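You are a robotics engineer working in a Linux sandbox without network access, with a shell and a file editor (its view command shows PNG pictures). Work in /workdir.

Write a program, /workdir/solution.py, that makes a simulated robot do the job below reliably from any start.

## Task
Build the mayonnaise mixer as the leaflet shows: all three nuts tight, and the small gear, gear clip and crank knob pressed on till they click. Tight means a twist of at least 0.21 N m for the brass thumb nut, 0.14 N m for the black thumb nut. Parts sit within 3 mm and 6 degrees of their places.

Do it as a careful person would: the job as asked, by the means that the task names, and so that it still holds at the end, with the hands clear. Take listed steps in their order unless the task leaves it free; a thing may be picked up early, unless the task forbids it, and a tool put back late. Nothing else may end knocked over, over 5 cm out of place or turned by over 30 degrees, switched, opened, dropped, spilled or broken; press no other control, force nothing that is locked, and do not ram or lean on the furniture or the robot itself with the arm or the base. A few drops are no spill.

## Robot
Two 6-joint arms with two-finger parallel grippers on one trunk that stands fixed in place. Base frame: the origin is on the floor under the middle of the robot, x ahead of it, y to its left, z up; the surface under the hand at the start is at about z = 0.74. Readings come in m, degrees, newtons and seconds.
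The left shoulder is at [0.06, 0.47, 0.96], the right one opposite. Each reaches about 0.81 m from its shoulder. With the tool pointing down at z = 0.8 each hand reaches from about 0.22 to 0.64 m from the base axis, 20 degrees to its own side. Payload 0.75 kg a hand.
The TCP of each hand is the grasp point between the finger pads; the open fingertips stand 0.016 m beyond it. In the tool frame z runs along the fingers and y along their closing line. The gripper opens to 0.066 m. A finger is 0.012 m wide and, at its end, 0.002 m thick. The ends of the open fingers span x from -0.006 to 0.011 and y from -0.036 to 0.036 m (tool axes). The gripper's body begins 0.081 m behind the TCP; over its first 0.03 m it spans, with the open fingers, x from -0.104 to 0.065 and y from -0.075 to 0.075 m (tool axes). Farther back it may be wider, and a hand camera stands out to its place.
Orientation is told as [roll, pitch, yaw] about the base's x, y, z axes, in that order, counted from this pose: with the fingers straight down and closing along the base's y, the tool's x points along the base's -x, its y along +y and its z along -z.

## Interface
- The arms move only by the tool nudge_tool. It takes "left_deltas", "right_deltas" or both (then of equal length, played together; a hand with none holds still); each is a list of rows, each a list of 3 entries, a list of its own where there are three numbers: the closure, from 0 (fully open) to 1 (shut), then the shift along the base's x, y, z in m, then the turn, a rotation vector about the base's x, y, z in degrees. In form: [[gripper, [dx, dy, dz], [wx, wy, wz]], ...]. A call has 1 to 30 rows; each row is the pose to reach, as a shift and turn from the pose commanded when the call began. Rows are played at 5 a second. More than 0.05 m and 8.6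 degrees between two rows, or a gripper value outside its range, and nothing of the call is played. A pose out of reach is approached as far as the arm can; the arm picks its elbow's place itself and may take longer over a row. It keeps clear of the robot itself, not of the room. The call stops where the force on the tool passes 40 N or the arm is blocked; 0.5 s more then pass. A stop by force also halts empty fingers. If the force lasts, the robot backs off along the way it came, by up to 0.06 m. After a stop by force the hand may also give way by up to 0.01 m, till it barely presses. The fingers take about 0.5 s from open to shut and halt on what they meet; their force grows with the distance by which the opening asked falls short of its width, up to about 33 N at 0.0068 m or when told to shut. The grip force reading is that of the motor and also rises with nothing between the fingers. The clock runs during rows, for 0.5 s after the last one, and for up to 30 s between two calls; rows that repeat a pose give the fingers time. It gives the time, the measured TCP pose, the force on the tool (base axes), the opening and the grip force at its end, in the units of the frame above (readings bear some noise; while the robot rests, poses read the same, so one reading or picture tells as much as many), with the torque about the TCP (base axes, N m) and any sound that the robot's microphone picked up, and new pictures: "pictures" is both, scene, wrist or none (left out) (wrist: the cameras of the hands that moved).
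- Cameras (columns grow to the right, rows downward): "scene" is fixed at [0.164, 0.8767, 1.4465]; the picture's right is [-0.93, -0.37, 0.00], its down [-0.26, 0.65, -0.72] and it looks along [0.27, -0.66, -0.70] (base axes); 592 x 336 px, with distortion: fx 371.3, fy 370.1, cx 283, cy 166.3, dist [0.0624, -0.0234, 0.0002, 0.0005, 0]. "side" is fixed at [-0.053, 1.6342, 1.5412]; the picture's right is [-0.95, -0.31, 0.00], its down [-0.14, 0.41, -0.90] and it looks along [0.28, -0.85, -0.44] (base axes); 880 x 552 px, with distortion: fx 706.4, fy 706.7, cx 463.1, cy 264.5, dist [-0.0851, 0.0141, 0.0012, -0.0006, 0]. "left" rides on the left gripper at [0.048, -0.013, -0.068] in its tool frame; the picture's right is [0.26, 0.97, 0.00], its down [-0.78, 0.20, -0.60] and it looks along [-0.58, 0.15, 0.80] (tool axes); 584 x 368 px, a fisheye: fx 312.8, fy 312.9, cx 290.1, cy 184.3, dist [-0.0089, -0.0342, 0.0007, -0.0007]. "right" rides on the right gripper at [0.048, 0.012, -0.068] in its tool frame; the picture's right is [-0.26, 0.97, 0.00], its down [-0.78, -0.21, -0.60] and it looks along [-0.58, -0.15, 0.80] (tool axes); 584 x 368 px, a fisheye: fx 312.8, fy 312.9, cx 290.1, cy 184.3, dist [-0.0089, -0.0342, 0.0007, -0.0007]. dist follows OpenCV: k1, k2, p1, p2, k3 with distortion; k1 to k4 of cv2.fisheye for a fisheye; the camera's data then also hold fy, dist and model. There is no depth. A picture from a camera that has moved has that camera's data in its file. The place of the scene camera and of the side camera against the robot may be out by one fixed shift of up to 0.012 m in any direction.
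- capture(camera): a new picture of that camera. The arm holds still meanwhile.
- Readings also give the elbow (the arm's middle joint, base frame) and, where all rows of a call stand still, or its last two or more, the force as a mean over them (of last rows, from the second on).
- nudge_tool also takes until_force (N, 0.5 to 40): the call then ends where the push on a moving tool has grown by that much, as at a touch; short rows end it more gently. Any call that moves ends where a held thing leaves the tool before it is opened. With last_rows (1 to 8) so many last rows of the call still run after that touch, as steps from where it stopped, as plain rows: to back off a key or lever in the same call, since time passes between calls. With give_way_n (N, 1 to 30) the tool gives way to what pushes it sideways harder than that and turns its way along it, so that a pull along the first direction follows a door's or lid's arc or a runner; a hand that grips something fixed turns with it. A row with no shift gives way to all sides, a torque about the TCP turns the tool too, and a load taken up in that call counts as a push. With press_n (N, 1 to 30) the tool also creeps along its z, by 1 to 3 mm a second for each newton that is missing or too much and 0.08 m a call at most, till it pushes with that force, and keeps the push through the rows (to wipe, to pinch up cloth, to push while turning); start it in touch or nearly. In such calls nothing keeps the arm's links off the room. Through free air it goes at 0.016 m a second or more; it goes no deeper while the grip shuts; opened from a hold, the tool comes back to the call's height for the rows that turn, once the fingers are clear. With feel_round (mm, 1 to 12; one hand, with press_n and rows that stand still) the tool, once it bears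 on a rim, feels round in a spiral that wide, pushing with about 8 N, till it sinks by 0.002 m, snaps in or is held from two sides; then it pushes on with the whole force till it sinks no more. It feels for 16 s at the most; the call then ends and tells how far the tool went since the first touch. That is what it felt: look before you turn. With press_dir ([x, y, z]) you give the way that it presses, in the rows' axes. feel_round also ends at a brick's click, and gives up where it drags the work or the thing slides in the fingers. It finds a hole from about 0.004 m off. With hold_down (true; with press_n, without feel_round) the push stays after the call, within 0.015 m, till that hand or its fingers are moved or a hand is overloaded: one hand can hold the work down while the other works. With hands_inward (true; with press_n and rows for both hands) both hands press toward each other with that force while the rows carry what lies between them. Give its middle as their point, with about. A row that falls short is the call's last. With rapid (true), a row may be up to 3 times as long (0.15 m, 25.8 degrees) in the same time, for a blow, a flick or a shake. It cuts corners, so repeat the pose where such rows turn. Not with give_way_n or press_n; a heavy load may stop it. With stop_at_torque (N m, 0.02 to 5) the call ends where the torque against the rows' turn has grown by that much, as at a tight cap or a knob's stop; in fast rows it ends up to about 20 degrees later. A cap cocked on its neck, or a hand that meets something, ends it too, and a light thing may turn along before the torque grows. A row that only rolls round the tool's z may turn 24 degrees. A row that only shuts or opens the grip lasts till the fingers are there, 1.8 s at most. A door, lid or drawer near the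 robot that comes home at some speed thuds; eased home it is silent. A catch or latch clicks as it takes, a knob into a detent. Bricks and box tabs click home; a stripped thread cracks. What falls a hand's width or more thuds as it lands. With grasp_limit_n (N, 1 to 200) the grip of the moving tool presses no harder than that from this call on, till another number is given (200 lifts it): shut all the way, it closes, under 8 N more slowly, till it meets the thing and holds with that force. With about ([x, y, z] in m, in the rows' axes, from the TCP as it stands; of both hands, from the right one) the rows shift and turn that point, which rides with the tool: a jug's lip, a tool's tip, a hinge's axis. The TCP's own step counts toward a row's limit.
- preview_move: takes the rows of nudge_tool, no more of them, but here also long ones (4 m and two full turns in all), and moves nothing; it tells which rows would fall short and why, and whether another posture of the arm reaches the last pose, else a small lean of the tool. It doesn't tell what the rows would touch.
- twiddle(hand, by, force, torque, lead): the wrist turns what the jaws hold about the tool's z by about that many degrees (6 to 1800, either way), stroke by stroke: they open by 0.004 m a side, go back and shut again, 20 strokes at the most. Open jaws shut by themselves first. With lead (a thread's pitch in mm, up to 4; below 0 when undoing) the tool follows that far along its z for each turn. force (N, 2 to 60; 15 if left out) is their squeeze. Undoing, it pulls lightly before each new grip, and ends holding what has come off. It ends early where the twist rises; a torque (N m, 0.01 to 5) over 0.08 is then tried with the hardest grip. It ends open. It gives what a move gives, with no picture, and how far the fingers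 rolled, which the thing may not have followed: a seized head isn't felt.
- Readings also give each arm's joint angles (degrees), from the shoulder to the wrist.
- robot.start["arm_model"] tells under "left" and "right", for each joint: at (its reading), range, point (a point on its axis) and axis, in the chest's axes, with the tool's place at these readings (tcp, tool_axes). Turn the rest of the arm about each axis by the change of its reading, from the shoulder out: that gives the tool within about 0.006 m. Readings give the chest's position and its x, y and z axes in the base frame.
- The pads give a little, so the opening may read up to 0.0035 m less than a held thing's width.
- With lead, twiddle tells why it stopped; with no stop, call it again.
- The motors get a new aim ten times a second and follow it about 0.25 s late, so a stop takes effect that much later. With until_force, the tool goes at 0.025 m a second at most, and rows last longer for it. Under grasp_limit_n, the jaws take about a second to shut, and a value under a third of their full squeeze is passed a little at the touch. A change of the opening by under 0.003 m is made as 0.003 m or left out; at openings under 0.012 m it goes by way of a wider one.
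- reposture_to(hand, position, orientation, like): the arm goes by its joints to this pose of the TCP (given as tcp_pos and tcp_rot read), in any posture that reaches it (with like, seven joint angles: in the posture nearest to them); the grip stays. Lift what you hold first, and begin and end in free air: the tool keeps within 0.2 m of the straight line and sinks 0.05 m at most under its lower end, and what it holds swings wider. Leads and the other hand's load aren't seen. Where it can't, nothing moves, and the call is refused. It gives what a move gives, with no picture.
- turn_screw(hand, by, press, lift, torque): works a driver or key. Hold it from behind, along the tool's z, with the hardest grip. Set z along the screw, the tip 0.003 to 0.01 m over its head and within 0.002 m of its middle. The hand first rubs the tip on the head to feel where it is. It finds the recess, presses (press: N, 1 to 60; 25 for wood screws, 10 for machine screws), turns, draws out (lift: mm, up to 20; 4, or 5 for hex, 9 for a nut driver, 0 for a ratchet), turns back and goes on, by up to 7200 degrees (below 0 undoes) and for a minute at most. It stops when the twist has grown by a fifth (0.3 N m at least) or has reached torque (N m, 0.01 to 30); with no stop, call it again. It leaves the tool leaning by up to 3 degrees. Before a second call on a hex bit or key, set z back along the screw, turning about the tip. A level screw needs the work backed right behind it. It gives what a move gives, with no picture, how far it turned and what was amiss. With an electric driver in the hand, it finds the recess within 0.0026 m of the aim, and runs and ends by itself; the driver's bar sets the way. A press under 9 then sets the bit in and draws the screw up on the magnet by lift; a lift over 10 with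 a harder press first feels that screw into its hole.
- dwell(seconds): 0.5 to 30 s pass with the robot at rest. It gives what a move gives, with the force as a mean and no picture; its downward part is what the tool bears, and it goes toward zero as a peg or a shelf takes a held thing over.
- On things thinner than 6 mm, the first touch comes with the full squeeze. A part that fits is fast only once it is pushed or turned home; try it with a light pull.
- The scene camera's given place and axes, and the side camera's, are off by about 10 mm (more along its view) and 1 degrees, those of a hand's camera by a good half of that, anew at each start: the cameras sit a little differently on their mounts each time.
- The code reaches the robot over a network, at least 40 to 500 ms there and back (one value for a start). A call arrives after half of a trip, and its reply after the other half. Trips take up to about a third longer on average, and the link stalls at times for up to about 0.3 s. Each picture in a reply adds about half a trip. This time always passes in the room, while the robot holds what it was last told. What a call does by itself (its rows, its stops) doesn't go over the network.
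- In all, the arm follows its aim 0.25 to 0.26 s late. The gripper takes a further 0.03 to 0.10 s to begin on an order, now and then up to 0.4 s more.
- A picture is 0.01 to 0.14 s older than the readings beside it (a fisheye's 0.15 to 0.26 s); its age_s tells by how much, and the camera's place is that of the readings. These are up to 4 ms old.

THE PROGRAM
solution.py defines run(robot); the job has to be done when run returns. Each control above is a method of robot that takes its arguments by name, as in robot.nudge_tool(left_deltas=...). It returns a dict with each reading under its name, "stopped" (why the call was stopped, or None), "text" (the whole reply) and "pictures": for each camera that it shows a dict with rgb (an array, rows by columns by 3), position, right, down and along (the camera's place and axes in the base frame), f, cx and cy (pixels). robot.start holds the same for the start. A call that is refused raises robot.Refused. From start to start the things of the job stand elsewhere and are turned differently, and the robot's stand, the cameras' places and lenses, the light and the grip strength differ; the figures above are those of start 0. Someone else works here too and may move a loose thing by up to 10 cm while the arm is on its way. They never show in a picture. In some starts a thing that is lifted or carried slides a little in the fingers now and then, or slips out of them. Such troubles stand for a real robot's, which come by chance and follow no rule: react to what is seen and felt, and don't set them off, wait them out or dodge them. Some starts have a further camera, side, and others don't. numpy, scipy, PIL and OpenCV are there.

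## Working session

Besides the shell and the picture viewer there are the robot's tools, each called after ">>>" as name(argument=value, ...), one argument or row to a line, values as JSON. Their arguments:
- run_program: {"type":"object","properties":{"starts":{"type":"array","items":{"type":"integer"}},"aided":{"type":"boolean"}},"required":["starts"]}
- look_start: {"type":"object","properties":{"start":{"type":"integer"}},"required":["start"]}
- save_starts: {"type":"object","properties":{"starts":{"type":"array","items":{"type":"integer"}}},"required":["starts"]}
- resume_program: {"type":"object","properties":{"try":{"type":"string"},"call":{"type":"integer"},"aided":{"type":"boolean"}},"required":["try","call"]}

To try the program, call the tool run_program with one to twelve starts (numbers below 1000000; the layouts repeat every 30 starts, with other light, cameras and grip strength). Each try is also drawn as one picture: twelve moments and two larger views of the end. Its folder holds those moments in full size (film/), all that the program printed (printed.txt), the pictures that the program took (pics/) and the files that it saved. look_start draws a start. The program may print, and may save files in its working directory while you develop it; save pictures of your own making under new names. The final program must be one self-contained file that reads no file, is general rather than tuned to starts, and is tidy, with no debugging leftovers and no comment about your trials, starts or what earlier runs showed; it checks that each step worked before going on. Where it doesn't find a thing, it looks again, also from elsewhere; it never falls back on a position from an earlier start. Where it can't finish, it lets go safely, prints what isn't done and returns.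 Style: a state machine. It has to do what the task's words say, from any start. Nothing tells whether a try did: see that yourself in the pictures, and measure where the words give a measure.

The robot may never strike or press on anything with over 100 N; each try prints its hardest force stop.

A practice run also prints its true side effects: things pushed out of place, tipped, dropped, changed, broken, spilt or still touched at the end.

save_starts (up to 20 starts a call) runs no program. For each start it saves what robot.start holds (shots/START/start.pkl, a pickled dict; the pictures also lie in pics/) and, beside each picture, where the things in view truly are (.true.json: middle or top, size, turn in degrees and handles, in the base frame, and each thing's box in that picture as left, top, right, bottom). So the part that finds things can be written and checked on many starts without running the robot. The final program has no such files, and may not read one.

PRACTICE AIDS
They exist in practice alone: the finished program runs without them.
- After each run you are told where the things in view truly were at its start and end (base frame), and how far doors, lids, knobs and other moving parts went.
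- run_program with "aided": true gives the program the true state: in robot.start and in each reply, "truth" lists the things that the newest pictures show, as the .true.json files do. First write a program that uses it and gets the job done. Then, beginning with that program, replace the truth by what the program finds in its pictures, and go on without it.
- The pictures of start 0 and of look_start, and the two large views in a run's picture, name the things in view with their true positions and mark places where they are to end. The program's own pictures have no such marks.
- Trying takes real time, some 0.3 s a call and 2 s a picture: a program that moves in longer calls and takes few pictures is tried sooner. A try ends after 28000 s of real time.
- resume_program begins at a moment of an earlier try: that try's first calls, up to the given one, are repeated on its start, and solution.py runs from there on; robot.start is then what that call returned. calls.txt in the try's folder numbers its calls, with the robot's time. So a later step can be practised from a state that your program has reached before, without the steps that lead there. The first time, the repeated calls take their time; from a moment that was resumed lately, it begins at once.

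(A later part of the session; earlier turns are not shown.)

```bash
cd /workdir; cat src/65_finding*
```

```text
# ----------------------------------------------------------------------------
# Finding the parts: their colours tell where to try, and their edges how they lie.
# ----------------------------------------------------------------------------
CLOTH_TINT, TRAY_TINT = (0.42, -0.68), (0.22, -0.13)
DARK_PARTS = ('needle', 'clip', 'black nut')


def off_tray(at):
    return np.maximum(np.abs(at[..., 0] + 20) - 150, np.abs(at[..., 1]) - 400)


def base_among(others):
    return [pair for pair in others if pair[0] is BASE]


def on_base(at, others):
    """Which points are over the base, which is one of the (shape, pose) pairs."""
    return distances(at.reshape(-1, 3) * (1, 1, 0) + Z, base_among(others), 1.0).reshape(at.shape[:-1]) < 0


def ground_at(at, others=(), margin=0.0):
    """The height of the surface under a point."""
    return np.select([off_tray(at) > -margin, ~on_base(at, others), at[..., 2] < POST_TOP], [TABLE_TOP, 0.0, BASE_TOP], DECK_TOP)


def grounds(part, at, others):
    """The heights of the surfaces that the part may rest on about there. The deck has blocks under it."""
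    return set(ground_at(at + 20 * np.array([X, Y, -X, -Y]), others)) | ({BLOCK_TOP} if part.name == 'deck' else set())


def above_ground(part, T, others):
    """How far the part is above what is under it. On the mixer it may rest at any height."""
    skin = apply(T, part.shape.skin)
    if on_base(skin, others).any() and skin[:, 2].min() > BASE_TOP - 3:
        return 0.0
    height = (skin[:, 2] - ground_at(skin, margin=3.0)).min()
    return min(height, height - BLOCK_TOP * (part.name == 'deck'), key=abs)


def rested(part, T, others):
    """The pose set right where it is all but upright, or all but on its ground."""
    if angle(T[:3, 2], Z) < 4:
        T = swing(T[:3, 2], Z, apply(T, part.middle)) @ T
    height = above_ground(part, T, others)
    return shift(z=-height) @ T if -5 < height < 2 else T


def tint_of(colours, cast):
    logs = np.log(colours + 6.0)
    return logs[..., ::2] - logs[..., 1:2] - cast


def likeness(tints, tint):
    """From 0 to 1. A colour may be paler or deeper than told, but its hue has to fit. Grey may be bluish."""
    off, depth = tints - tint, norm(tint)
    if tint == GREY:
        off = off - 0.7 * np.minimum(off @ unit(TRAY_TINT), 0)[..., None] * unit(TRAY_TINT)
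    along = off @ unit(tint)
    return np.exp(-0.5 * ((along / (0.055 + 0.3 * depth)) ** 2 + ((off ** 2).sum(-1) - along ** 2) / (0.055 + 0.07 * depth) ** 2))


def in_sight(view, points, others=()):
    ok = view.inside(view.project(points))
    ok[ok] = ~hidden_in(view, points[ok], others)
    return ok


def stands_out(colours, white):
    """From 0 to 1: how much darker the colours are than the white round them."""
    return 1 - np.exp(-(np.maximum(np.log((white[..., 1] + 6) / (colours[..., 1] + 6)), 0) / 0.55) ** 2)


def colour_cast(views):
    """The tint that the white table has in these pictures."""
    spots = np.column_stack(grid(np.arange(-200, 160, 10), np.arange(-560, 560, 10), [TABLE_TOP]))
    spots = spots[off_tray(spots) > 15]
    colours = np.concatenate([view.sample(view.project(spots)[None])[0][in_sight(view, spots)] for view in views])
    return np.median(tint_of(colours, 0), 0)


class Chart:
    """What several pictures show at each spot at some height over the surfaces that are under a level."""
    STEP = 2.5

    def __init__(self, views, low, high, others, level=0.0, height=9.0):
        self.views, self.raised = views, height > 20
        self.spots = np.stack(np.meshgrid(*(np.arange(a, b, self.STEP) for a, b in zip(low, high)), [level], indexing='ij'), -1)[:, :, 0]
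        self.spots[..., 2] = ground_at(self.spots, others) + height
        self.layers = []
        for view in views:
            way = view.pose[:3, 3] - self.spots
            weight = (250 * way[..., 2] / (way ** 2).sum(-1)) ** 4
            seen = np.linalg.norm(way[..., :2], axis=-1) < 1.1 * way[..., 2]
            seen[seen] = in_sight(view, self.spots[seen], base_among(others))
            small = view.reduced(0.5)
            around = cv2.morphologyEx(small.smooth, cv2.MORPH_CLOSE, cv2.getStructuringElement(cv2.MORPH_ELLIPSE, (17, 17)))
            here, around = (small.sample(small.project(self.spots), image)[seen] for image in (small.smooth, around))
            on_tray = off_tray(self.spots - way * self.spots[..., 2:] / way[..., 2:])[seen] < -3
            self.layers.append((seen, weight[seen], tint_of(here, view.cast), np.maximum(stands_out(here, around), on_tray)))

    def share(self, tint):
        """For each spot, the share of the pictures that have that tint there. The bare table doesn't count as grey."""
        total, weights = np.zeros(self.spots.shape[:2]), np.full(self.spots.shape[:2], 0.03)
        for seen, weight, tints, not_table in self.layers:
            total[seen] += weight * likeness(tints, tint) * (not_table if tint == GREY else 1)
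            weights[seen] += weight
        return total / weights

    def free(self, others, margin=4):
        """The spots that none of the (shape, pose) pairs covers."""
        spots = self.spots.reshape(-1, 3)
        return np.all([distances(spots + up * Z, others, margin + 1) > margin for up in (-5, 7)], 0).reshape(self.spots.shape[:2])

    def blobs(self, part, count, others):
        """The spots that look most like the part's top. Shadows are grey too, so a grey spot has to stand out
        on all sides."""
        inner, outer = (np.linalg.norm((points - part.middle)[:, :2], axis=1) for points in (part.core, part.shape.skin))
        inner, outer = inner.min() - 3, outer.max()
        steps = np.arange(-int(outer / self.STEP) - 5, int(outer / self.STEP) + 6) * self.STEP
        offsets = np.stack(np.meshgrid(steps, steps), -1)
        out = np.abs(np.linalg.norm(offsets, axis=-1) - (inner + outer) / 2) - (outer - inner) / 2
        sectors = [(out > 4) & (out < 12) & (np.abs(wrap(heading(offsets) - way)) < 25) for way in range(0, 360, 30)]
        share = self.share(part.tint) * self.free(others)
        on, *beside = (cv2.filter2D(share, -1, area / area.sum()) for area in [out < 0] + sectors)
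        heat = on - 0.8 * (np.max(beside, 0) if part.tint == GREY else np.mean(beside, 0))
        peaks = (heat == cv2.dilate(heat, np.ones((len(steps) * 2 // 3,) * 2))) & (heat > max(0.01, 0.15 * heat.max()))
        return self.spots[peaks][np.argsort(-heat[peaks])[:count]]

    def outlines(self, part, count, others):
        """The spots where the outline of a part without a colour of its own matches best."""
        spots = self.spots[12::24, 12::24][self.free(others)[12::24, 12::24]]
        matches = [max(search_near(self.views, part, at, 32, others, (0,)), key=lambda match: match[0]) for at in spots]
        return [apply(T, part.middle) for _, T in sorted(matches, key=lambda match: -match[0])[:count]]

    def cloth(self, others):
        """The heap of cloth as a list of (shape, pose) pairs, empty if there is none."""
        cloth = (self.share(CLOTH_TINT) > 0.3) & self.free(others, 12)
        count, labels, stats, _ = cv2.connectedComponentsWithStats(cv2.morphologyEx(cloth.astype(np.uint8), cv2.MORPH_CLOSE, np.ones((5, 5))))
        if count < 2 or stats[1:, 4].max() * self.STEP ** 2 < 5000:
            return []
        spots = self.spots[labels == 1 + stats[1:, 4].argmax()]
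        rim = spots[(spots @ spin(2, np.arange(0, 360, 20))[:, :3, 0].T).argmax(0)] - spots.mean(0)
        return upright(Shape().hull(spots.mean(0) + np.vstack([0.95 * rim - 9 * Z, 0.85 * rim + 15 * Z, 0.5 * rim + 55 * Z])))


def attitudes(part, tilts, period):
    """The turns that the part may rest in, so close together that its outline moves by a few millimetres."""
    phases = np.arange(0, period, min(period / 3, 5)) if period else [0]
    return [spin(2, way) @ spin(1, tilt) @ spin(2, phase - way) for tilt in tilts for phase in phases
            for way in np.linspace(0, 360, max(1, int(np.sin(np.radians(tilt)) * part.size * 0.6)), endpoint=False)]


def best_views(views, at, size, others, count=2):
    """The pictures that show most of what is round a spot, and from nearest."""
    points = at + size * np.column_stack(grid(*[(-0.5, 0, 0.5)] * 2, (0, 0.3)))
    worth = [in_sight(view, points, others).mean() ** 2 / norm(view.pose[:3, 3] - at) ** 2 for view in views]
    return [views[k] for k in np.argsort(worth)[::-1][:count]]


def rough_poses(views, part, at, radius, turns, others):
    """For each turn of a part that rests near a spot: how well its outline matches at best, and its pose then."""
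    grain = 3.0 if part.size > 200 else 0.85
    coarse = [view.reduced(min(1.0, norm(view.pose[:3, 3] - at) / view.focal[0] / grain)) for view in views]
    levels, others = grounds(part, at, others), in_the_way(views, part.shape, pose(at), others)
    steps = np.linspace(-radius, radius, 2 * int(radius / grain / 1.2) + 1)
    spots = np.column_stack([*grid(at[0] + steps, at[1] + steps), np.zeros(len(steps) ** 2)])
    level = np.mean([apply(R, part.shape.edges[:, :3])[:, 2].mean() - apply(R, part.shape.skin)[:, 2].min() for R in turns[::5]])
    matches = []
    for ground in levels:
        spots[:, 2] = ground + level
        slides = [view.project(spots) - view.project(spots[len(spots) // 2]) for view in coarse]
        reaches = [int(np.abs(slide).max()) + 1 for slide in slides]
        cells = [tuple(np.round(slide + reach).astype(int).T[::-1]) for slide, reach in zip(slides, reaches)]
        for R in turns:
            lying = R @ pose(-part.middle)
            lying = shift(z=-level - apply(lying, part.shape.skin)[:, 2].min()) @ lying
            total, weight = np.zeros(len(spots)), 0.1
            for view, reach, cell in zip(coarse, reaches, cells):
                match, share = match_map(view, part.shape, pose(spots[len(spots) // 2]) @ lying, reach, others)
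                total, weight = total + share * match[cell], weight + share
            matches.append((total.max() / weight, pose(spots[total.argmax()]) @ lying))
    return matches


def refit(views, part, guess, others, off=2.0, tilt=3.0, reach=6.0):
    doubt = [off, off, off, tilt, tilt, tilt if part.period else 0.1]
    return fit_shape(views, part.shape, guess, doubt, reach, others, pivot=part.middle)


def colour_fits(views, part, T, others):
    """How much of the part at that pose has the part's colour. On the white table a dark part has to stand out."""
    points, middle, fits = apply(T, part.core), apply(T, part.middle), []
    for view in views:
        colours, around = (view.sample(view.project(p)[None])[0] for p in (points, middle + 22 * spin(2, np.arange(0, 360, 20))[:, :3, 0]))
        like = likeness(tint_of(colours, view.cast), part.tint)
        if part.name in DARK_PARTS and off_tray(middle) > 5:
            like *= stands_out(colours, np.percentile(around, 70, axis=0))
        fits += list(like[in_sight(view, points, others)])
    return float(np.mean(fits)) if fits else 0.0


def turned_to_pin(views, gear, T, others):
    """The large gear's fit, turned by whole teeth so that its pin is where the pictures show it: it has edges,
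    and its top is not red."""
    around = in_the_way(views, gear.shape, T, others) + [(Shape().tube(11.8, 10, 22).tube(4, 22, 32), T)]

    def evidence(T):
        top, total = apply(T, np.column_stack(grid(CRANK_PIN[0] + np.array([-1.5, 0, 1.5]), (-1.5, 0, 1.5), [22]))), 0.0
        for view in views:
            fit = fit_shape([view], PIN, T, [0.4] * 3 + [0.1] * 3, 2, around)
            red = np.clip(tint_of(view.sample(view.project(top)[None])[0], view.cast)[:, 0] - 0.2, 0, 0.5) * in_sight(view, top, around)
            total += (fit.score - 0.25) * fit.count / 90 - red.mean()
        return total
    poses = T @ spin(2, np.arange(0, 360, 11.25))
    return refit(views, gear, poses[np.argmax([evidence(pose) + 0.25 * (k == 0) for k, pose in enumerate(poses)])], others)


def best_fit(views, part, matches, others, count=5):
    """Fits the best of the rough poses. Its score is then that of edges and colour together."""
    fits = []
    for _, T in sorted(matches, key=lambda match: -match[0])[:count]:
        near = best_views(views, apply(T, part.middle), 0.6 * part.size, others)
        fit = refit(near, part, T, others, 3.0, 7.0, 14.0 if part.size > 200 else 8.0)
        if part.name == 'large gear':
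            fit = turned_to_pin(near, part, fit.pose, others)
        fit.score *= np.exp(-(max(abs(above_ground(part, fit.pose, others)) - 3, 0) / 10) ** 2)
        if part.tint:
            fit.score *= min(1.0, colour_fits(near, part, fit.pose, others) / 0.4)
        fits.append(fit)
    return max(fits, key=lambda fit: fit.score)


def search_near(views, part, at, radius, others, tilts):
    turns = attitudes(part, tilts, 11.25 if part.name == 'large gear' else part.period)
    return rough_poses(best_views(views, at, 0.6 * part.size, others), part, at, radius, turns, others)


def search_chart(chart, part, count, others, tilts):
    """The part's likely fits in the chart, best first. The search ends once so many of them are beyond doubt."""
    fits = []
    if chart.raised:
        if part.name != 'needle':
            return fits
        tilts = (0,)
    things = [pair for pair in others if pair[0] not in STANDS]
    for at in chart.blobs(part, 8, things) if part.tint else chart.outlines(part, 5, things):
        matches = search_near(chart.views, part, at, min(8 + 0.2 * part.size, 45), others, tilts)
        if part.size > 140:
            matches = search_near(chart.views, part, apply(max(matches, key=lambda match: match[0])[1], part.middle), 10, others, tilts)
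        fits = apart(fits + [best_fit(chart.views, part, matches, others)], part)
        if part.tint != GREY and sum(fit.score > 0.45 for fit in fits) >= count:
            break
    return fits


def apart(fits, part):
    """The fits from best to worst, without those that overlap a better one."""
    kept = []
    for fit in sorted(fits, key=lambda fit: -fit.score):
        if not overlaps(part, fit.pose, [(part.shape, other.pose) for other in kept]):
            kept.append(fit)
    return kept


def overlaps(part, T, others):
    return (distances(apply(T, part.core), others, 1.0) < -0.5).mean() > 0.15


def find_leaflet(views):
    """The leaflet's pose, or None if it isn't behind the tray."""
    spots = np.column_stack(grid((195, 245, 295), np.arange(-300, 40, 50), [30]))
    matches = [match for at in spots for match in rough_poses(best_views(views, at, 100, ()), LEAFLET, at, 28, spin(2, np.arange(-20, 21, 4)), ())]
    fit = best_fit(views, LEAFLET, matches, ())
    note('leaflet', fit.score, fit.pose[:3, 3], heading(fit.pose[:3, 0]))
    return fit.pose if fit.score > 0.3 else None
```

```bash
cd /workdir; sed -n 1,330p src/80_assembly.py
```

```text
# ----------------------------------------------------------------------------
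# The job, as a state machine: each state is a method that gives the next one.
# ----------------------------------------------------------------------------
PITCH, THREAD = 1.25, 7.5    # of the nuts: how far they sink in a turn, and in all
FREE_TURN = 2070    # the degrees that a nut turns before it comes near its seat
TIGHT = {'brass nut': 0.21, 'black nut': 0.14}    # N m
SEARCH_ORDER = (('deck', 'large gear', 'collar', 'middle gear'), ('lemon dripper', 'oil dripper', 'knob', 'brass nut'),
                ('jar',), ('beater',), ('small gear', 'black nut', 'needle', 'clip'))
MOST_SETBACKS = 14    # for one thing
EASY_REACH = 648.0    # from a shoulder, as seen from above
MOST_PULL = 38.0    # how far the base may be drawn from where it stood


@dataclass(eq=False)
class Thing:
    """One of the kit's parts, and its step in the leaflet."""
    part: Part
    parent: object    # the thing that it sits on
    seat: np.ndarray    # its pose on that thing
    depth: float    # how far it slides on or in
    rise: float    # how far over its seat it is clear of everything
    joint: str
    pose: np.ndarray = None    # None while it is in a hand or hasn't been found
    placed: bool = False
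    fast: bool = False
    done: bool = False
    turned: float = 0.0
    stops: float = 0.0    # how often the twist has ended a stroke
    fell: bool = False
    setbacks: int = 0
    searches: int = 0
    stopovers: int = 0
    doubts: int = 0    # how often it was found wanting in its place
    missed_at: tuple = ()    # the spots where it was looked for in vain

    @property
    def place(self):
        return self.parent.pose @ self.seat

    @property
    def middle(self):
        return apply(self.pose, self.part.middle)

    @property
    def tilts(self):
        return tuple(sorted({*self.part.tilts, *(self.part.tumbles if self.fell or len(self.missed_at) > 1 else ())}))


def kit():
    """The things in the order of the leaflet's steps."""
    def thing(name, parent, at, depth, joint='rest', rise=0):
        things.append(Thing(PARTS[name], parent, pose(at), depth, max(depth, rise) + 12, joint))
        return things[-1]
    base = Thing(PARTS['base'], None, None, 0, 0, 'rest', np.eye(4), placed=True, fast=True, done=True)
    things = [base]
    jar = thing('jar', base, (0, 0, BASE_TOP), 5)
    thing('beater', jar, (0, 0, 5), 20.5)
    thing('collar', jar, (0, 0, 68), 7)
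    deck = thing('deck', base, (0, 0, POST_TOP), 23)
    for at in POSTS[:2]:
        thing('brass nut', base, (*at, POST_TOP + 10), 11.1, 'screw')
    thing('small gear', deck, (0, 0, 10), 16, 'press')
    thing('middle gear', deck, (33.1, 0, 10), 18)
    thing('clip', deck, (33.1, 0, 20), 8, 'press')
    crank = thing('large gear', deck, (93.8, 0, 10), 32)
    thing('black nut', deck, (93.8, 0, 32), 10, 'screw')
    thing('knob', crank, (*CRANK_PIN, 10), 12.5, 'press')
    cups = [thing(name, deck, (-28, y, -1.3), 11.1) for name, y in (('oil dripper', 24), ('lemon dripper', -24))]
    for cup in cups:
        thing('needle', cup, (0, 0, 10), 14, rise=40)
    return things


def thread_height(nut):
    return nut.place[2, 3] + max(THREAD - PITCH * nut.turned / 360, 0)


class Scene:
    """What is known of the table, and the looking that keeps it known."""

    def __init__(self, robot):
        origin = find_mixer(robot)
        self.hands = [Hand(robot, name, origin) for name in SIDE]
        self.hand = self.hands[1]
        self.things = kit()
        self.base, self.deck = self.named('base'), self.named('deck')
        self.clutter = upright(ROOM_FOR_PARTS, ROOM_FOR_LEAFLET)
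        self.mixer_lost = False

    def named(self, name):
        return next(thing for thing in self.things if thing.part.name == name)

    def missing(self):
        return [thing for thing in self.things if thing.pose is None]

    def shapes(self, *but):
        return [(thing.part.shape, thing.pose) for thing in self.things if thing.pose is not None and thing not in but]

    def hiders(self, *but):
        return upright(*STANDS) + self.shapes(*but)

    def obstacles(self, *but):
        robot = pose(np.mean([hand.errors[:3] - hand.shoulder for hand in self.hands], 0))
        return upright(*SURFACES) + [(ROBOT_PLATE, robot)] + self.clutter + self.hiders(*but)

    def neighbours(self, thing, within):
        """The loose things next to one, the nearest first."""
        gaps = {other: distances(apply(other.pose, other.part.shape.skin), [(thing.part.shape, thing.pose)], within).min()
                for other in self.things if other is not thing and other.pose is not None and not other.placed}
        return sorted((other for other in gaps if gaps[other] < within), key=gaps.get)

    def use(self, hand):
        """Makes room for that hand."""
        if self.hand is not hand:
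            park(self.hand, self.obstacles())
        self.hand = hand

    def look_at(self, at, distance, count=1, steepness=0.85, but=None):
        """Pictures of a spot from several sides, as near to that distance as a hand can get."""
        obstacles, hiders = self.obstacles(), self.hiders(but)
        for further in (0, 45, 105, 180):
            for hand in sorted(self.hands, key=lambda hand: norm(hand.errors[:2] - at[:2]) - 120 * (hand is self.hand)):
                q, sides = lookouts(hand, at, distance + further, obstacles)
                if len(q) < 20:
                    continue
                self.use(hand)
                hidden = np.any([shape.hides(apply(inv(T), at + 200 * sides), apply(inv(T), at)) for shape, T in hiders], 0)
                views, cost = [], 5 * np.abs(sides[:, 2] - steepness) + 4 * hidden
                for _ in range(count):
                    choice = np.argmin(cost + 0.3 * effort(hand, q))
                    views.append(look_from(hand, q[choice], obstacles))
                    cost += 3 * np.maximum(0, 1 - angle(sides, sides[choice]) / 45)
                return views
        return []

    def look_over(self, xs, ys, distance, steepness):
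        """Pictures of the table at a grid of spots, from well above what may lie there."""
        known, self.clutter = self.clutter, self.clutter + upright(ROOM_FOR_PARTS)
        try:
            return [view for k, y in enumerate(ys[::-SIDE[self.hand.name]]) for x in xs[::(-1) ** k]
                    for view in self.look_at(np.array([x, y, 0]), distance, steepness=steepness)]
        finally:
            self.clutter = known

    def find(self, charts, things, taken=()):
        """Gives each of the things the best fit in the charts that no other thing has a better claim to, and that
        is clear of the shapes that are taken."""
        for names in SEARCH_ORDER:
            wanted, claims = [thing for thing in things if thing.part.name in names], []
            for part, thing in {thing.part: thing for thing in wanted}.items():
                count = sum(other.part is part for other in wanted) + len(thing.missed_at)
                for fit in (fit for chart in charts for fit in search_chart(chart, part, count, self.hiders() + self.clutter, thing.tilts)):
                    doubts = sum(norm(apply(fit.pose, part.middle) - at) < 25 for at in thing.missed_at)
                    doubts += 2 * overlaps(part, fit.pose, self.clutter) + 0.5 * (off_tray(apply(fit.pose, part.middle)) > 70)
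                    claims.append((fit.score * 0.7 ** doubts, part, rested(part, fit.pose, self.shapes())))
            for score, part, T in sorted(claims, key=lambda claim: -claim[0]):
                thing = next((thing for thing in wanted if thing.part is part and thing.pose is None), None)
                note('claim', part.name, score, apply(T, part.middle), bool(thing)) if score > 0.2 and not overlaps(part, T, [*taken, *self.shapes()]) else 0
                if thing and score > 0.2 and not overlaps(part, T, [*taken, *self.shapes()]):
                    thing.pose = T

    def search(self, things, around=None):
        """Looks for the things round a spot, or over the whole table."""
        if around is None:
            views = self.look_over((-125, 0, 140), np.linspace(-520, 580, 9), 250, (0.95, 0.85, 0.75)[things[0].searches % 3])
            low, high = (-215, -680), (340, 760)
        else:
            x, y, _ = around
            views = self.look_over((x - 55, x + 55), (y - 60, y + 60), 230, 1.0)
            low, high = (max(x - 170, -215), y - 170), (x + 170, y + 170)
        charts = [Chart(views, low, high, self.shapes(), height=height) for height in (9, 58)]
        if things[0].fell and self.deck.placed:
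            charts.append(Chart(views, (-130, -160), (150, 160), self.shapes(), DECK_TOP))
        self.find(charts, things, [(cup.part.shape, cup.place) for cup in self.things if 'dripper' in cup.part.name and self.deck.placed])

    def spot(self, thing, views, least=0.33):
        """Looks for a loose thing close to where it was last seen. False if it isn't there."""
        part, others = thing.part, self.hiders(thing)
        fit = best_fit(views, part, [(1.0, thing.pose)] + search_near(views, part, thing.middle, 14, others, thing.tilts), others)
        note('spot', part.name, fit.score, fit.count, apply(fit.pose, part.middle) - thing.middle, angle(fit.pose[:3, 2], Z), above_ground(part, fit.pose, others))
        if fit.score > least:
            thing.pose = rested(part, fit.pose, others)
        return fit.score > least

    def move_mixer(self, step):
        for thing in self.things:
            if thing.placed:
                thing.pose = step @ thing.pose

    def follow_mixer(self, views):
        """Allows for a slip of the base on the tray; the deck shows it best once it is on. False if it isn't seen."""
        root = self.deck if self.deck.done else self.base
        shape, others = root.part.shape, self.hiders(root)

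        def best(starts, reach):
            fits = [fit_shape(views, shape, T, [4, 4, 1.5, 0.2, 0.2, 1.5], reach, others) for T in starts]
            return max(fits, key=lambda fit: fit.score)
        fit = max(best([root.pose], 8), best([root.pose], 18), key=lambda fit: fit.score)
        if fit.score < 0.65:
            x, y, way = grid((-10, 0, 10), (-10, 0, 10), np.arange(-15, 16, 5))
            fit = best([fit.pose, best(root.pose @ shift(x, y) @ spin(2, way), 14).pose], 8)
        note('mixer', fit.score, fit.count, twist(fit.pose, root.pose), 'base', self.base.pose[:2, 3], heading(self.base.pose[:3, 0]))
        if fit.score < 0.5 or fit.count < 300:
            return False
        step = levelled(fit.pose) @ inv(levelled(root.pose))
        if np.linalg.norm(apply(step, BASE.skin) - BASE.skin, axis=1).max() > 1.8:
            self.move_mixer(step)
        for view in views:
            view.pose = root.pose @ inv(fit.pose) @ view.pose
        return True

    def follow_crank(self, views):
        """Sees where the crank's pin is, as the large gear is free to turn."""
        gear = self.named('large gear')
        others = self.hiders(gear)
        fit = turned_to_pin(views, gear.part, refit(views, gear.part, gear.pose, others).pose, others)
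        note('crank', fit.score, heading(fit.pose[:3, 0]), heading(gear.pose[:3, 0]))
        if fit.score > 0.4:
            gear.pose = gear.pose @ spin(2, heading(fit.pose[:3, 0]) - heading(gear.pose[:3, 0]))

    def takes(self, thing, obstacles):
        return holds(self.hands, thing.part, thing.pose @ thing.part.spins, LIFT, obstacles, 0.5)

    def can_take(self, thing, obstacles):
        return min(hold.cost for hold in self.takes(thing, obstacles)) < 12

    def best_pull(self):
        """The hand and the shift of the base that bring the crank's axle into easy reach, as far as there is room
        for it. None if there is little to gain."""
        loose = np.vstack([apply(T, shape.skin) for shape, T in self.hiders(*(thing for thing in self.things if thing.placed))])
        ways, lengths = spin(2, np.arange(90, 271, 5))[:, None, :3, 0], np.arange(4, 2 * MOST_PULL, 2)[:, None]
        steps = ways * lengths
        room = np.array([[distances(loose - step, base_among(self.shapes()), 10).min() > 9 for step in row] for row in steps])
        steps = steps[np.cumprod(room, 1).astype(bool) & (np.linalg.norm(steps + self.base.middle - self.base.part.middle, axis=2) < MOST_PULL)]
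        axle = apply(self.base.pose, (*POSTS[2], 0)) + np.vstack([np.zeros(3), steps])
        far = np.array([np.linalg.norm(axle[:, :2] - hand.errors[:2], axis=1) for hand in self.hands])
        cost = np.maximum(far, EASY_REACH) + 0.2 * np.linalg.norm(axle - axle[0], axis=1)
        k, choice = np.unravel_index(cost.argmin(), cost.shape)
        return (self.hands[k], axle[choice] - axle[0]) if cost[:, 0].min() - cost.min() > 14 else None


class Assembly:
    def __init__(self, robot):
        self.robot = robot
        self.scene = Scene(robot)
        self.step = self.scene.things[0]    # the thing whose turn it is
        self.thing = self.grip = self.taken = self.goal = None    # the thing in work, and how it is taken and put
        self.stopover = False
        self.clicks = self.pulls = 0
        self.stroke = 0, 0    # on a nut: where it begins, and its length

    @property
    def hand(self):
        return self.scene.hand

    def run(self, state):
        while state:
            note('STATE', state.__name__, self.step.part.name)
            checkpoint((self, state.__name__), state.__name__)
            try:
                state = state()
            except (Trouble, self.robot.Refused) as trouble:
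                print(f'Setback: {trouble}.')
                note('SETBACK', trouble)
                self.step.setbacks += 1
                over = self.step.setbacks - MOST_SETBACKS
                state = self.recover if over < 0 else self.give_up if over < 3 else None

    # Getting to know the arms and the table

    def get_ready(self):
        for hand in self.scene.hands:
            self.scene.use(hand)
            calibrate(hand, self.scene.obstacles())
        return self.survey

    def survey(self):
        scene = self.scene
        views = scene.look_over((-115, 105), np.linspace(-480, 540, 9), 260, 1.0)
        for hand in scene.hands:
            hand.cast[:] = colour_cast([view for view in views if view.hand is hand])
        charts, leaflet = [Chart(views, (-205, -580), (300, 720), scene.shapes(), height=height) for height in (9, 58)], find_leaflet(views)
        scene.clutter = upright(ROOM_FOR_LEAFLET) if leaflet is None else [(LEAFLET.shape, leaflet)]
        scene.find(charts, [thing for thing in scene.things if thing.part.name in SEARCH_ORDER[0]])
        scene.clutter += charts[0].cloth(scene.hiders())
        scene.find(charts, scene.missing())
        if scene.missing():
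            scene.search(scene.missing())
        for first, second in zip(scene.things, scene.things[1:]):
            if first.part is second.part and second.pose is not None and first.middle[1] < second.middle[1]:
                first.pose, second.pose = second.pose, first.pose
        return self.choose_part

    # Finding the next part

    def choose_part(self):
        """The next part is that of the next step. Before the deck goes on, what it would shut in is moved."""
        scene = self.scene
        waiting = [thing for thing in scene.things if not thing.done]
        if not waiting:
            return self.finish
        self.step = self.thing = step = waiting[0]
        if scene.mixer_lost:
            return self.find_base
        if self.wants_pull():
            return self.pull_base
        if step.placed:
            return self.check_part
        if step is scene.deck:
            mixer = [(BASE, scene.base.pose), (step.part.shape, step.place)]
            for thing in waiting[1:]:
                if thing.pose is not None and not thing.stopovers and distances(thing.middle[None], mixer[:1], 90)[0] < 80:
                    if not scene.can_take(thing, upright(*SURFACES) + mixer):
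                        return self.set_aside(thing)
        return self.search_part if step.pose is None else self.look_at_part

    def set_aside(self, thing):
        self.thing = thing
        thing.stopovers += 1
        return self.look_at_part

    def look_at_part(self):
        scene, thing = self.scene, self.thing
        misses = len(thing.missed_at)
        views = scene.look_at(thing.middle, 125 + 0.43 * thing.part.size, 2, (0.85, 0.95, 0.75)[misses % 3], thing)
        if not views or not scene.spot(thing, views, max(0.33 - 0.02 * misses, 0.26)):
            thing.missed_at += (thing.middle,)
            thing.pose = None
            raise Trouble(f'the {thing.part.name} is not where it was')
        for other in scene.neighbours(thing, 45):
```

```bash
cd /workdir; sed -n 330,690p src/80_assembly.py
```

```text
        for other in scene.neighbours(thing, 45):
            if other.part.size < 200:
                scene.spot(other, views)
        return self.plan_move

    def search_part(self):
        """Looks round the spot where the part was, and every other time over the whole table."""
        scene, thing = self.scene, self.thing
        thing.searches += 1
        scene.search([thing], thing.missed_at[-1] if thing.missed_at and thing.searches % 2 else None)
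        if thing.pose is None:
            raise Trouble(f'the {thing.part.name} is not to be seen')
        return self.look_at_part

    # Bringing the crank's end within reach

    def wants_pull(self):
        return self.step.part.name in ('large gear', 'black nut') and self.pulls < 3 and self.scene.best_pull() is not None

    def pull_base(self):
        """Draws the base a little nearer by one of its posts."""
        scene, base, grips = self.scene, self.scene.base, self.scene.base.part.grips
        hand, step = scene.best_pull()
        self.pulls += 1
        mixer = [thing for thing in scene.things if thing.placed]
        costs = [grip.cost for grip in grips] + sum(grip_costs(hand, grips, T[None], 0, obstacles, 0.5)[:, 0] for T, obstacles in (
            (base.pose, scene.obstacles()), (pose(step) @ base.pose, scene.obstacles(*mixer))))
        grip = grips[costs.argmin()]
        note('pull', hand.name, step, costs.min(), grip.touch, grip.lean, heading(grip.pose[:3, 2]))
        if np.isfinite(costs.min()):
            self.thing, self.grip = base, grip
            scene.use(hand)
            seen = grasp(hand, base.part, grip, base.pose, scene.obstacles(), scene.hiders(base))
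            scene.move_mixer(pose(drag(hand, apply(inv(hand.tool) @ seen, grip.touch), step)))
            work_fingers(hand, grip.opening)
            back_off(hand)
            scene.mixer_lost = True
        return self.choose_part

    def find_base(self):
        scene = self.scene
        views = scene.look_at(apply(scene.base.pose, (20, 0, POST_TOP)), 220, 2, (0.9, 0.8, 0.97)[self.step.setbacks % 3], scene.deck)
        if not scene.follow_mixer(views):
            raise Trouble('the mixer is not where it was')
        note('BASE', truth_of(self, scene.deck), yaw_of(scene.deck))
        scene.mixer_lost = False
        return self.choose_part

    # Moving it

    def goals_of(self, thing):
        """The poses that the thing may have in its place, and what speaks against each. The crank's pin is to
        point ahead as in the leaflet, unless that is too far for the hands."""
        if thing.part.name != 'large gear':
            return thing.place @ thing.part.spins, 0.0
        ways = np.arange(0, 360, 30)
        goals = thing.place @ spin(2, ways)
        far = np.min([np.linalg.norm(apply(goals, (*CRANK_PIN, 0))[:, :2] - hand.errors[:2], axis=1) for hand in self.scene.hands], 0)
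        return goals, 7.0 * (ways > 0) + np.maximum(far - 735, 0) / 4

    def plan_move(self):
        """Takes the part straight to its place if one hand can do that well, else by way of the tray."""
        scene, thing, part = self.scene, self.thing, self.thing.part
        takes = scene.takes(thing, scene.obstacles())
        if not np.isfinite(min(hold.cost for hold in takes)):
            return self.make_room
        obstacles, direct = scene.obstacles(thing), np.inf
        if thing is self.step:
            goals, extra = self.goals_of(thing)
            gives = holds(scene.hands, part, goals, thing.rise, obstacles + [(part.shape, goals[0])], 1.0, extra)
            take, give = min(zip(takes, gives), key=lambda pair: pair[0].cost + pair[1].cost)
            direct, self.goal, self.stopover = take.cost + give.cost, give.pose, False
            note('plan', take.hand.name, direct, 'least', min(hold.cost for hold in takes), min(hold.cost for hold in gives), 'lean', take.grip.lean, take.grip.touch, take.grip.opening)
        else:
            gives = [Hold(grip.cost, hand, grip, None) for hand in scene.hands for grip in part.grips]
            obstacles += [(Shape().tube(90, 0, 160), shift(*at[:2])) for at in (scene.base.middle, self.step.middle)]
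        if direct > min(hold.cost for hold in takes) + min(hold.cost for hold in gives) + 3.5 + 3 * thing.stopovers:
            cost, first, rest = plan_stopover(part, takes, gives, scene.hiders(thing) + scene.clutter, obstacles)
            note('stopover', cost, first and (first.hand.name, first.grip.lean, rest[:3, 3].round(), angle(rest[:3, 2], Z).round()))
            if cost < direct + 2.5 - 3 * thing.stopovers:
                take, self.goal, self.stopover, direct = first, rest, True, cost
        if not np.isfinite(direct):
            raise Trouble(f'there is no way to move the {part.name}')
        scene.use(take.hand)
        self.grip, thing.pose = take.grip, take.pose
        return self.take_part

    def make_room(self):
        """Sets aside a neighbour that keeps the fingers from the part."""
        scene, thing = self.scene, self.thing
        near = [other for other in scene.neighbours(thing, 110) if other is not self.step and other.stopovers < 3]
        for group in [[other] for other in near] + [near[:2], near]:
            if group and scene.can_take(thing, scene.obstacles(*group)):
                for other in group:
                    if scene.can_take(other, scene.obstacles()):
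                        return self.set_aside(other)
        thing.doubts += 1
        if thing.doubts % 2 == 0:
            thing.missed_at, thing.pose = thing.missed_at + (thing.middle,), None
        raise Trouble(f'there is no way to take the {thing.part.name}')

    def take_part(self):
        scene, thing, part, hand, grip = self.scene, self.thing, self.thing.part, self.hand, self.grip
        thing.pose = grasp(hand, part, grip, thing.pose, scene.obstacles(), scene.hiders(thing))
        hand.load = part.shape, squared(inv(hand.tool) @ thing.pose, grip)
        thing.pose, thing.missed_at, thing.searches = None, (), 0
        go_straight(hand, shift(z=LIFT) @ hand.tool, 8, rest=2, pictures='wrist')
        measure_load(hand, part, grip)
        return self.put_down if self.stopover else self.carry_part

    def bring_over(self, goal, rise, higher=12):
        """Carries the part to that height over a pose, and sees how it is held then."""
        hand = self.hand
        travel(hand, hand.joints_for(tool_for(hand, goal, rise + higher)), self.scene.obstacles())
        go_straight(hand, tool_for(hand, goal, rise), 8, rest=2, pictures='wrist')
        measure_load(hand, self.thing.part, self.grip)

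    def put_down(self):
        hand, goal = self.hand, self.goal
        self.bring_over(goal, 20)
        hand.steer(tool_for(hand, goal, 5), hand.load[1][:3, 3])
        hand.steer(tool_for(hand, goal, -1), hand.load[1][:3, 3], 2.0, touching=True)
        if height_over(hand, goal) > 0.5:
            bear_down(hand, goal, 2.5)
        note('put down', twist(hand.tool @ hand.load[1], goal))
        self.thing.stopovers += self.thing is self.step
        self.let_go()
        return self.choose_part

    def carry_part(self):
        scene, thing, hand, grip = self.scene, self.thing, self.hand, self.grip
        goals = self.goal @ thing.part.spins
        cost = access(hand, goals @ inv(hand.load[1]), grip.opening, thing.rise, scene.obstacles())
        goal = goals[cost.argmin()]
        self.bring_over(goal, thing.rise, 45 if thing.part.name == 'collar' else 12)
        shape, T = thing.parent.part.shape, thing.parent.pose
        fit = fit_shape([hand.view()], shape, T, [1, 1, 1, 0.3, 0.3, 0.3], 6, scene.hiders(thing.parent), pivot=apply(inv(T), goal[:3, 3]))
        note('parent', fit.score, fit.count, twist(fit.pose @ inv(T) @ goal, goal))
        self.goal = fit.pose @ inv(T) @ goal if fit.score > 0.35 else goal
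        return self.fit_part

    # Fitting it

    def fit_part(self):
        thing, hand = self.thing, self.hand
        self.clicks = hand.clicks
        if not slide_on(hand, self.goal, thing.depth, THREAD + 1.4 if thing.joint == 'screw' else max(thing.depth - 3.3, 1.6)):
            raise Trouble(f'the {thing.part.name} does not go on')
        return {'rest': self.seat_part, 'press': self.press_part, 'screw': self.start_nut}[thing.joint]

    def let_go(self):
        hand = self.hand
        self.thing.pose, hand.load = hand.tool @ hand.load[1], None
        ease(hand)
        work_fingers(hand, self.grip.opening)
        back_off(hand)

    def seat_part(self):
        thing = self.thing
        push_home(self.hand, self.goal, 2.5)
        if height_over(self.hand, self.goal) > min(thing.depth / 2, 5.5):
            raise Trouble(f'the {thing.part.name} does not go home')
        thing.placed = thing.fast = True
        self.let_go()
        return self.check_part

    def press_part(self):
        thing, hand = self.thing, self.hand
        push_home(hand, self.goal, 3.5)
        if height_over(hand, self.goal) > min(thing.depth / 2 + 0.5, 5.5):
            raise Trouble(f'the {thing.part.name} does not go home')
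        thing.placed, thing.fast = True, press_down(hand, self.goal, np.arange(9, hand.squeeze, 4), self.clicks)
        self.let_go()
        thing.pose = self.goal
        return self.check_part

    def press_top(self):
        """Presses the part home with the fingertips, which takes no grip."""
        scene, thing = self.scene, self.thing
        top = thing.pose @ shift(z=thing.part.shape.skin[:, 2].max())
        tools, corners = pressing_tools(top)
        costs = np.array([access(hand, shift(z=3) @ tools, 3, 15, scene.obstacles()) + (angle(tools[:, :3, 2], -Z) / 35) ** 2 for hand in scene.hands])
        k, choice = np.unravel_index(costs.argmin(), costs.shape)
        if not np.isfinite(costs.min()):
            raise Trouble(f'there is no way to press the {thing.part.name}')
        hand, tool, corner = scene.hands[k], tools[choice], corners[choice]
        scene.use(hand)
        hand.set_opening(3)
        view = look_from(hand, hand.joints_for(shift(z=18) @ tool), scene.obstacles())
        fit = refit([view], thing.part, thing.pose, scene.hiders(thing), 1.0, 0.3)
        note('top', hand.name, angle(tool[:3, 2], -Z), fit.score, twist(fit.pose, thing.pose))
        tool = pose(fit.pose[:3, 3] - thing.pose[:3, 3]) @ tool
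        hand.steer(shift(z=4) @ tool, corner)
        hand.settle(shift(z=4) @ tool, corner)
        hand.steer(tool, corner, 2.0, touching=True)
        hand.load = Shape(), pose(corner)
        try:
            thing.fast = press_down(hand, tool @ pose(corner), (5, 12, 18, 24, 30, 35), hand.clicks)
        finally:
            hand.load = None
        go_straight(hand, shift(z=25) @ hand.tool, 8)
        if not thing.fast:
            self.doubt('did not click', thing.pose)
        return self.check_part

    def start_nut(self):
        """Turns the nut onto its thread as far as the hand can from where it is."""
        thing, hand, goal = self.thing, self.hand, self.goal
        centre, G = shift(z=height_over(hand, goal)) @ goal, inv(hand.load[1])
        _, begin, length = best_stroke(hand, centre, G, self.grip.width, self.scene.obstacles())
        thing.placed, thing.stops, thing.turned = True, 0, float(np.clip(length - begin % 360, 0, 180))
        note('first stroke', begin, length, thing.turned, height_over(hand, goal))
        if thing.turned:
            sweep(hand, centre, G, 0, -thing.turned, PITCH * thing.turned / 360, touching=True, push=hand.pushing(-2 * Z, hand.load[1][:3, 3]))
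        self.let_go()
        thing.pose = shift(z=THREAD - PITCH * thing.turned / 360) @ goal
        return self.check_part

    def reach_for_nut(self):
        """Brings the fingers round the nut in the way that gives the best strokes."""
        scene, thing, part = self.scene, self.thing, self.thing.part
        if self.wants_pull():
            return self.pull_base
        obstacles, centre = scene.obstacles(thing), thing.pose
        hand, grip, (_, begin, length) = max(
            ((hand, grip, best_stroke(hand, centre, grip.pose, grip.opening, obstacles))
             for hand in scene.hands for grip in part.grips if grip.opening > grip.width + 10 and abs(grip.lean) < 80),
            key=lambda way: way[2][0] - 0.6 * way[1].cost + 0.2 * (way[0] is self.hand))
        note('strokes', hand.name, grip.lean, length, hand.joints_for(centre @ spin(2, np.array([begin, begin - length / 2, begin - length])) @ grip.pose)[:, 2])
        if length < 20:
            raise Trouble(f'there is no room to turn the {part.name}')
        scene.use(hand)
        hand.set_opening(grip.opening)
        view = look_from(hand, hand.joints_for(centre @ spin(2, begin) @ grip.pose @ shift(z=-STANDOFF)), scene.obstacles())
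        fit = refit([view], part, centre, scene.hiders(thing), 1.0, 0.5)
        note('nut', fit.score, twist(fit.pose, centre))
        self.goal = pose((*fit.pose[:2, 3], thread_height(thing)), centre[:3, :3])
        self.grip, self.stroke = grip, (begin, length)
        go_straight(hand, self.goal @ spin(2, begin) @ grip.pose, 6)
        return self.turn_nut

    def turn_nut(self):
        """Makes one stroke. The nut is tight once the twist has ended several, or the fingers have long slid on it at
        their hardest grip. Near the seat the strokes are slow, since the hand swings back by what it overruns a stop,
        and the last motion is forward. If the nut draws the fingers aside, it is looked at anew."""
        thing, hand, grip, centre, (begin, length) = self.thing, self.hand, self.grip, self.goal, self.stroke
        tool = centre @ spin(2, begin) @ grip.pose
        hand.settle(tool, (0, 0, 10), 2.0, 2, 3.0)
        work_fingers(hand, 0)
        if not holding(hand, grip):
            raise Trouble(f'the fingers missed the {thing.part.name}')
        centre[:2, 3] += 0.7 * tool[:2, 1] * apply(inv(tool) @ hand.tool, (0, 0, 10))[1]
        slow = thing.stops or thing.turned > FREE_TURN - 10
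        stroke = min(length, 35 if slow else FREE_TURN - thing.turned)
        torque = TIGHT[thing.part.name] * (1.17 if thing.turned < FREE_TURN + 300 else 1.03) if slow else 0.16
        reply = sweep(hand, centre, grip.pose, begin, begin - stroke, PITCH * stroke / 360, 2.0 if slow else 7.8, touching=True, stop_at_torque=torque)
        turned = wrap(begin - stroke / 2 - heading((inv(centre) @ hand.tool @ inv(grip.pose))[:3, 0])) + stroke / 2
        thing.turned += turned
        if 'torque' in (reply['stopped'] or ''):
            thing.stops += 1 if slow else 0.5
        elif thing.turned < FREE_TURN:
            thing.stops = 0
        thing.fast = thing.stops + (turned < 15) + max(thing.turned - FREE_TURN, 0) / 330 >= 3
        centre[2, 3] = thing.pose[2, 3] = thread_height(thing)
        note('stroke', turned, thing.turned, thing.stops, twist(hand.tool, centre @ spin(2, begin - turned) @ grip.pose)[:3], centre[:2, 3] - thing.pose[:2, 3], reply[hand.name + '_torque'][2], hand.squeeze, str(reply['stopped'])[:16], reply.get('heard', ''), yaw_of(thing))
        if thing.fast:
            sweep(hand, centre, grip.pose, begin - turned, begin - turned - 6, pace=2.0, touching=True)
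            note('last bit', hand.reply[hand.name + '_torque'][2], hand.reply.get('heard', ''), yaw_of(thing))
        work_fingers(hand, grip.opening)
        if thing.fast or norm(centre[:2, 3] - thing.pose[:2, 3]) > 5:
            back_off(hand)
            return self.check_part
        sweep(hand, centre, grip.pose, begin - turned, begin, pace=16, rapid=True)
        return self.turn_nut

    # Checking it

    def check_part(self):
        """Sees that the part is in its place; a click has told that already. One that isn't fast is made fast."""
        scene, thing, part = self.scene, self.thing, self.thing.part
        views = scene.look_at(thing.middle, 150 + 0.3 * part.size, 2, (0.8, 0.9, 0.7)[thing.setbacks % 3], thing)
        if thing is not scene.deck:
            scene.follow_mixer(views)
        if scene.named('large gear').placed and not scene.named('knob').done:
            scene.follow_crank(views)
        fit = refit(views, part, thing.pose, scene.hiders(thing), 2.5, 3)
        off, tilt = fit.pose[:3, 3] - thing.place[:3, 3], angle(fit.pose[:3, 2], Z)
        note('CHECK', part.name, fit.score, fit.count, off, tilt, truth_of(self, thing))
        loose = 1.5 if part.name == 'needle' else 1.0
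        if thing.fast and thing.joint == 'press':
            off[:] = 0
        elif fit.score < 0.3 or norm(off[:2]) > 4.5 * loose or tilt > 6 * loose or off[2] > 3 + THREAD * (thing.joint == 'screw'):
            self.doubt('is not in its place', fit.pose if fit.score > 0.3 else None)
        elif thing.fast and off[2] > 3:
            thing.fast, thing.stops, thing.turned = False, 0, FREE_TURN - 360 * (off[2] - 2) / PITCH
            raise Trouble(f'the {part.name} is not down')
        thing.done = thing.fast
        off[2] *= not thing.fast
        thing.pose = thing.place if thing is scene.deck else pose(thing.place[:3, 3] + off) @ spin(2, heading(fit.pose[:3, 0]))
        return self.choose_part if thing.done else self.reach_for_nut if thing.joint == 'screw' else self.press_top

    def doubt(self, fault, seen):
        """A part that is found wanting twice is taken anew from where it is seen."""
        thing = self.thing
        thing.doubts += 1
        if thing.doubts % 2 == 0:
            thing.missed_at, thing.fell = (thing.middle,), True
            thing.pose, thing.placed, thing.fast = seen, False, False
        raise Trouble(f'the {thing.part.name} {fault}')

    # Setbacks, and the end

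    def recover(self):
        """Gets the hand clear, and goes on from how things are."""
        scene, thing, hand = self.scene, self.thing, self.hand
        if thing is None:
            return self.get_ready
        if hand.load and holding(hand, self.grip) and not thing.placed:
            ease(hand)
            back_off(hand)
            return self.put_down if self.stopover else self.carry_part
        if hand.load:
            thing.fell, thing.missed_at = True, (apply(hand.tool @ hand.load[1], thing.part.middle),)
        if hand.closure == 1:
            hand.load = None
            work_fingers(hand, self.grip.opening)
        if clearance(hand.tool[None], moving_points(hand), scene.obstacles())[0] < 15:
            back_off(hand)
        return self.choose_part

    def give_up(self):
        """Puts down what the hand holds."""
        scene, hand, part = self.scene, self.hand, self.thing and self.thing.part
        if hand.load and holding(hand, self.grip):
            poses = np.concatenate([resting_poses(part, tilt, scene.hiders() + scene.clutter).reshape(-1, 4, 4) for tilt in part.rests or part.tilts])
            self.goal = poses[access(hand, poses @ inv(hand.load[1]), self.grip.opening, LIFT, scene.obstacles()).argmin()]
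            back_off(hand)
            self.put_down()
        elif hand.closure == 1:
            hand.load = None
            work_fingers(hand, self.grip.opening)
            back_off(hand)
        return self.finish

    def finish(self):
        park(self.hand, self.scene.obstacles())


def run(robot):
    try:
        job = Assembly(robot)
    except Trouble as trouble:
        print(f'Nothing is done: {trouble}.')
        return
    job.run(job.get_ready)
    left = [thing.part.name for thing in job.scene.things if not thing.done]
    print('Not done: ' + ', '.join(left) + '.' if left else 'The mixer is built.')
```

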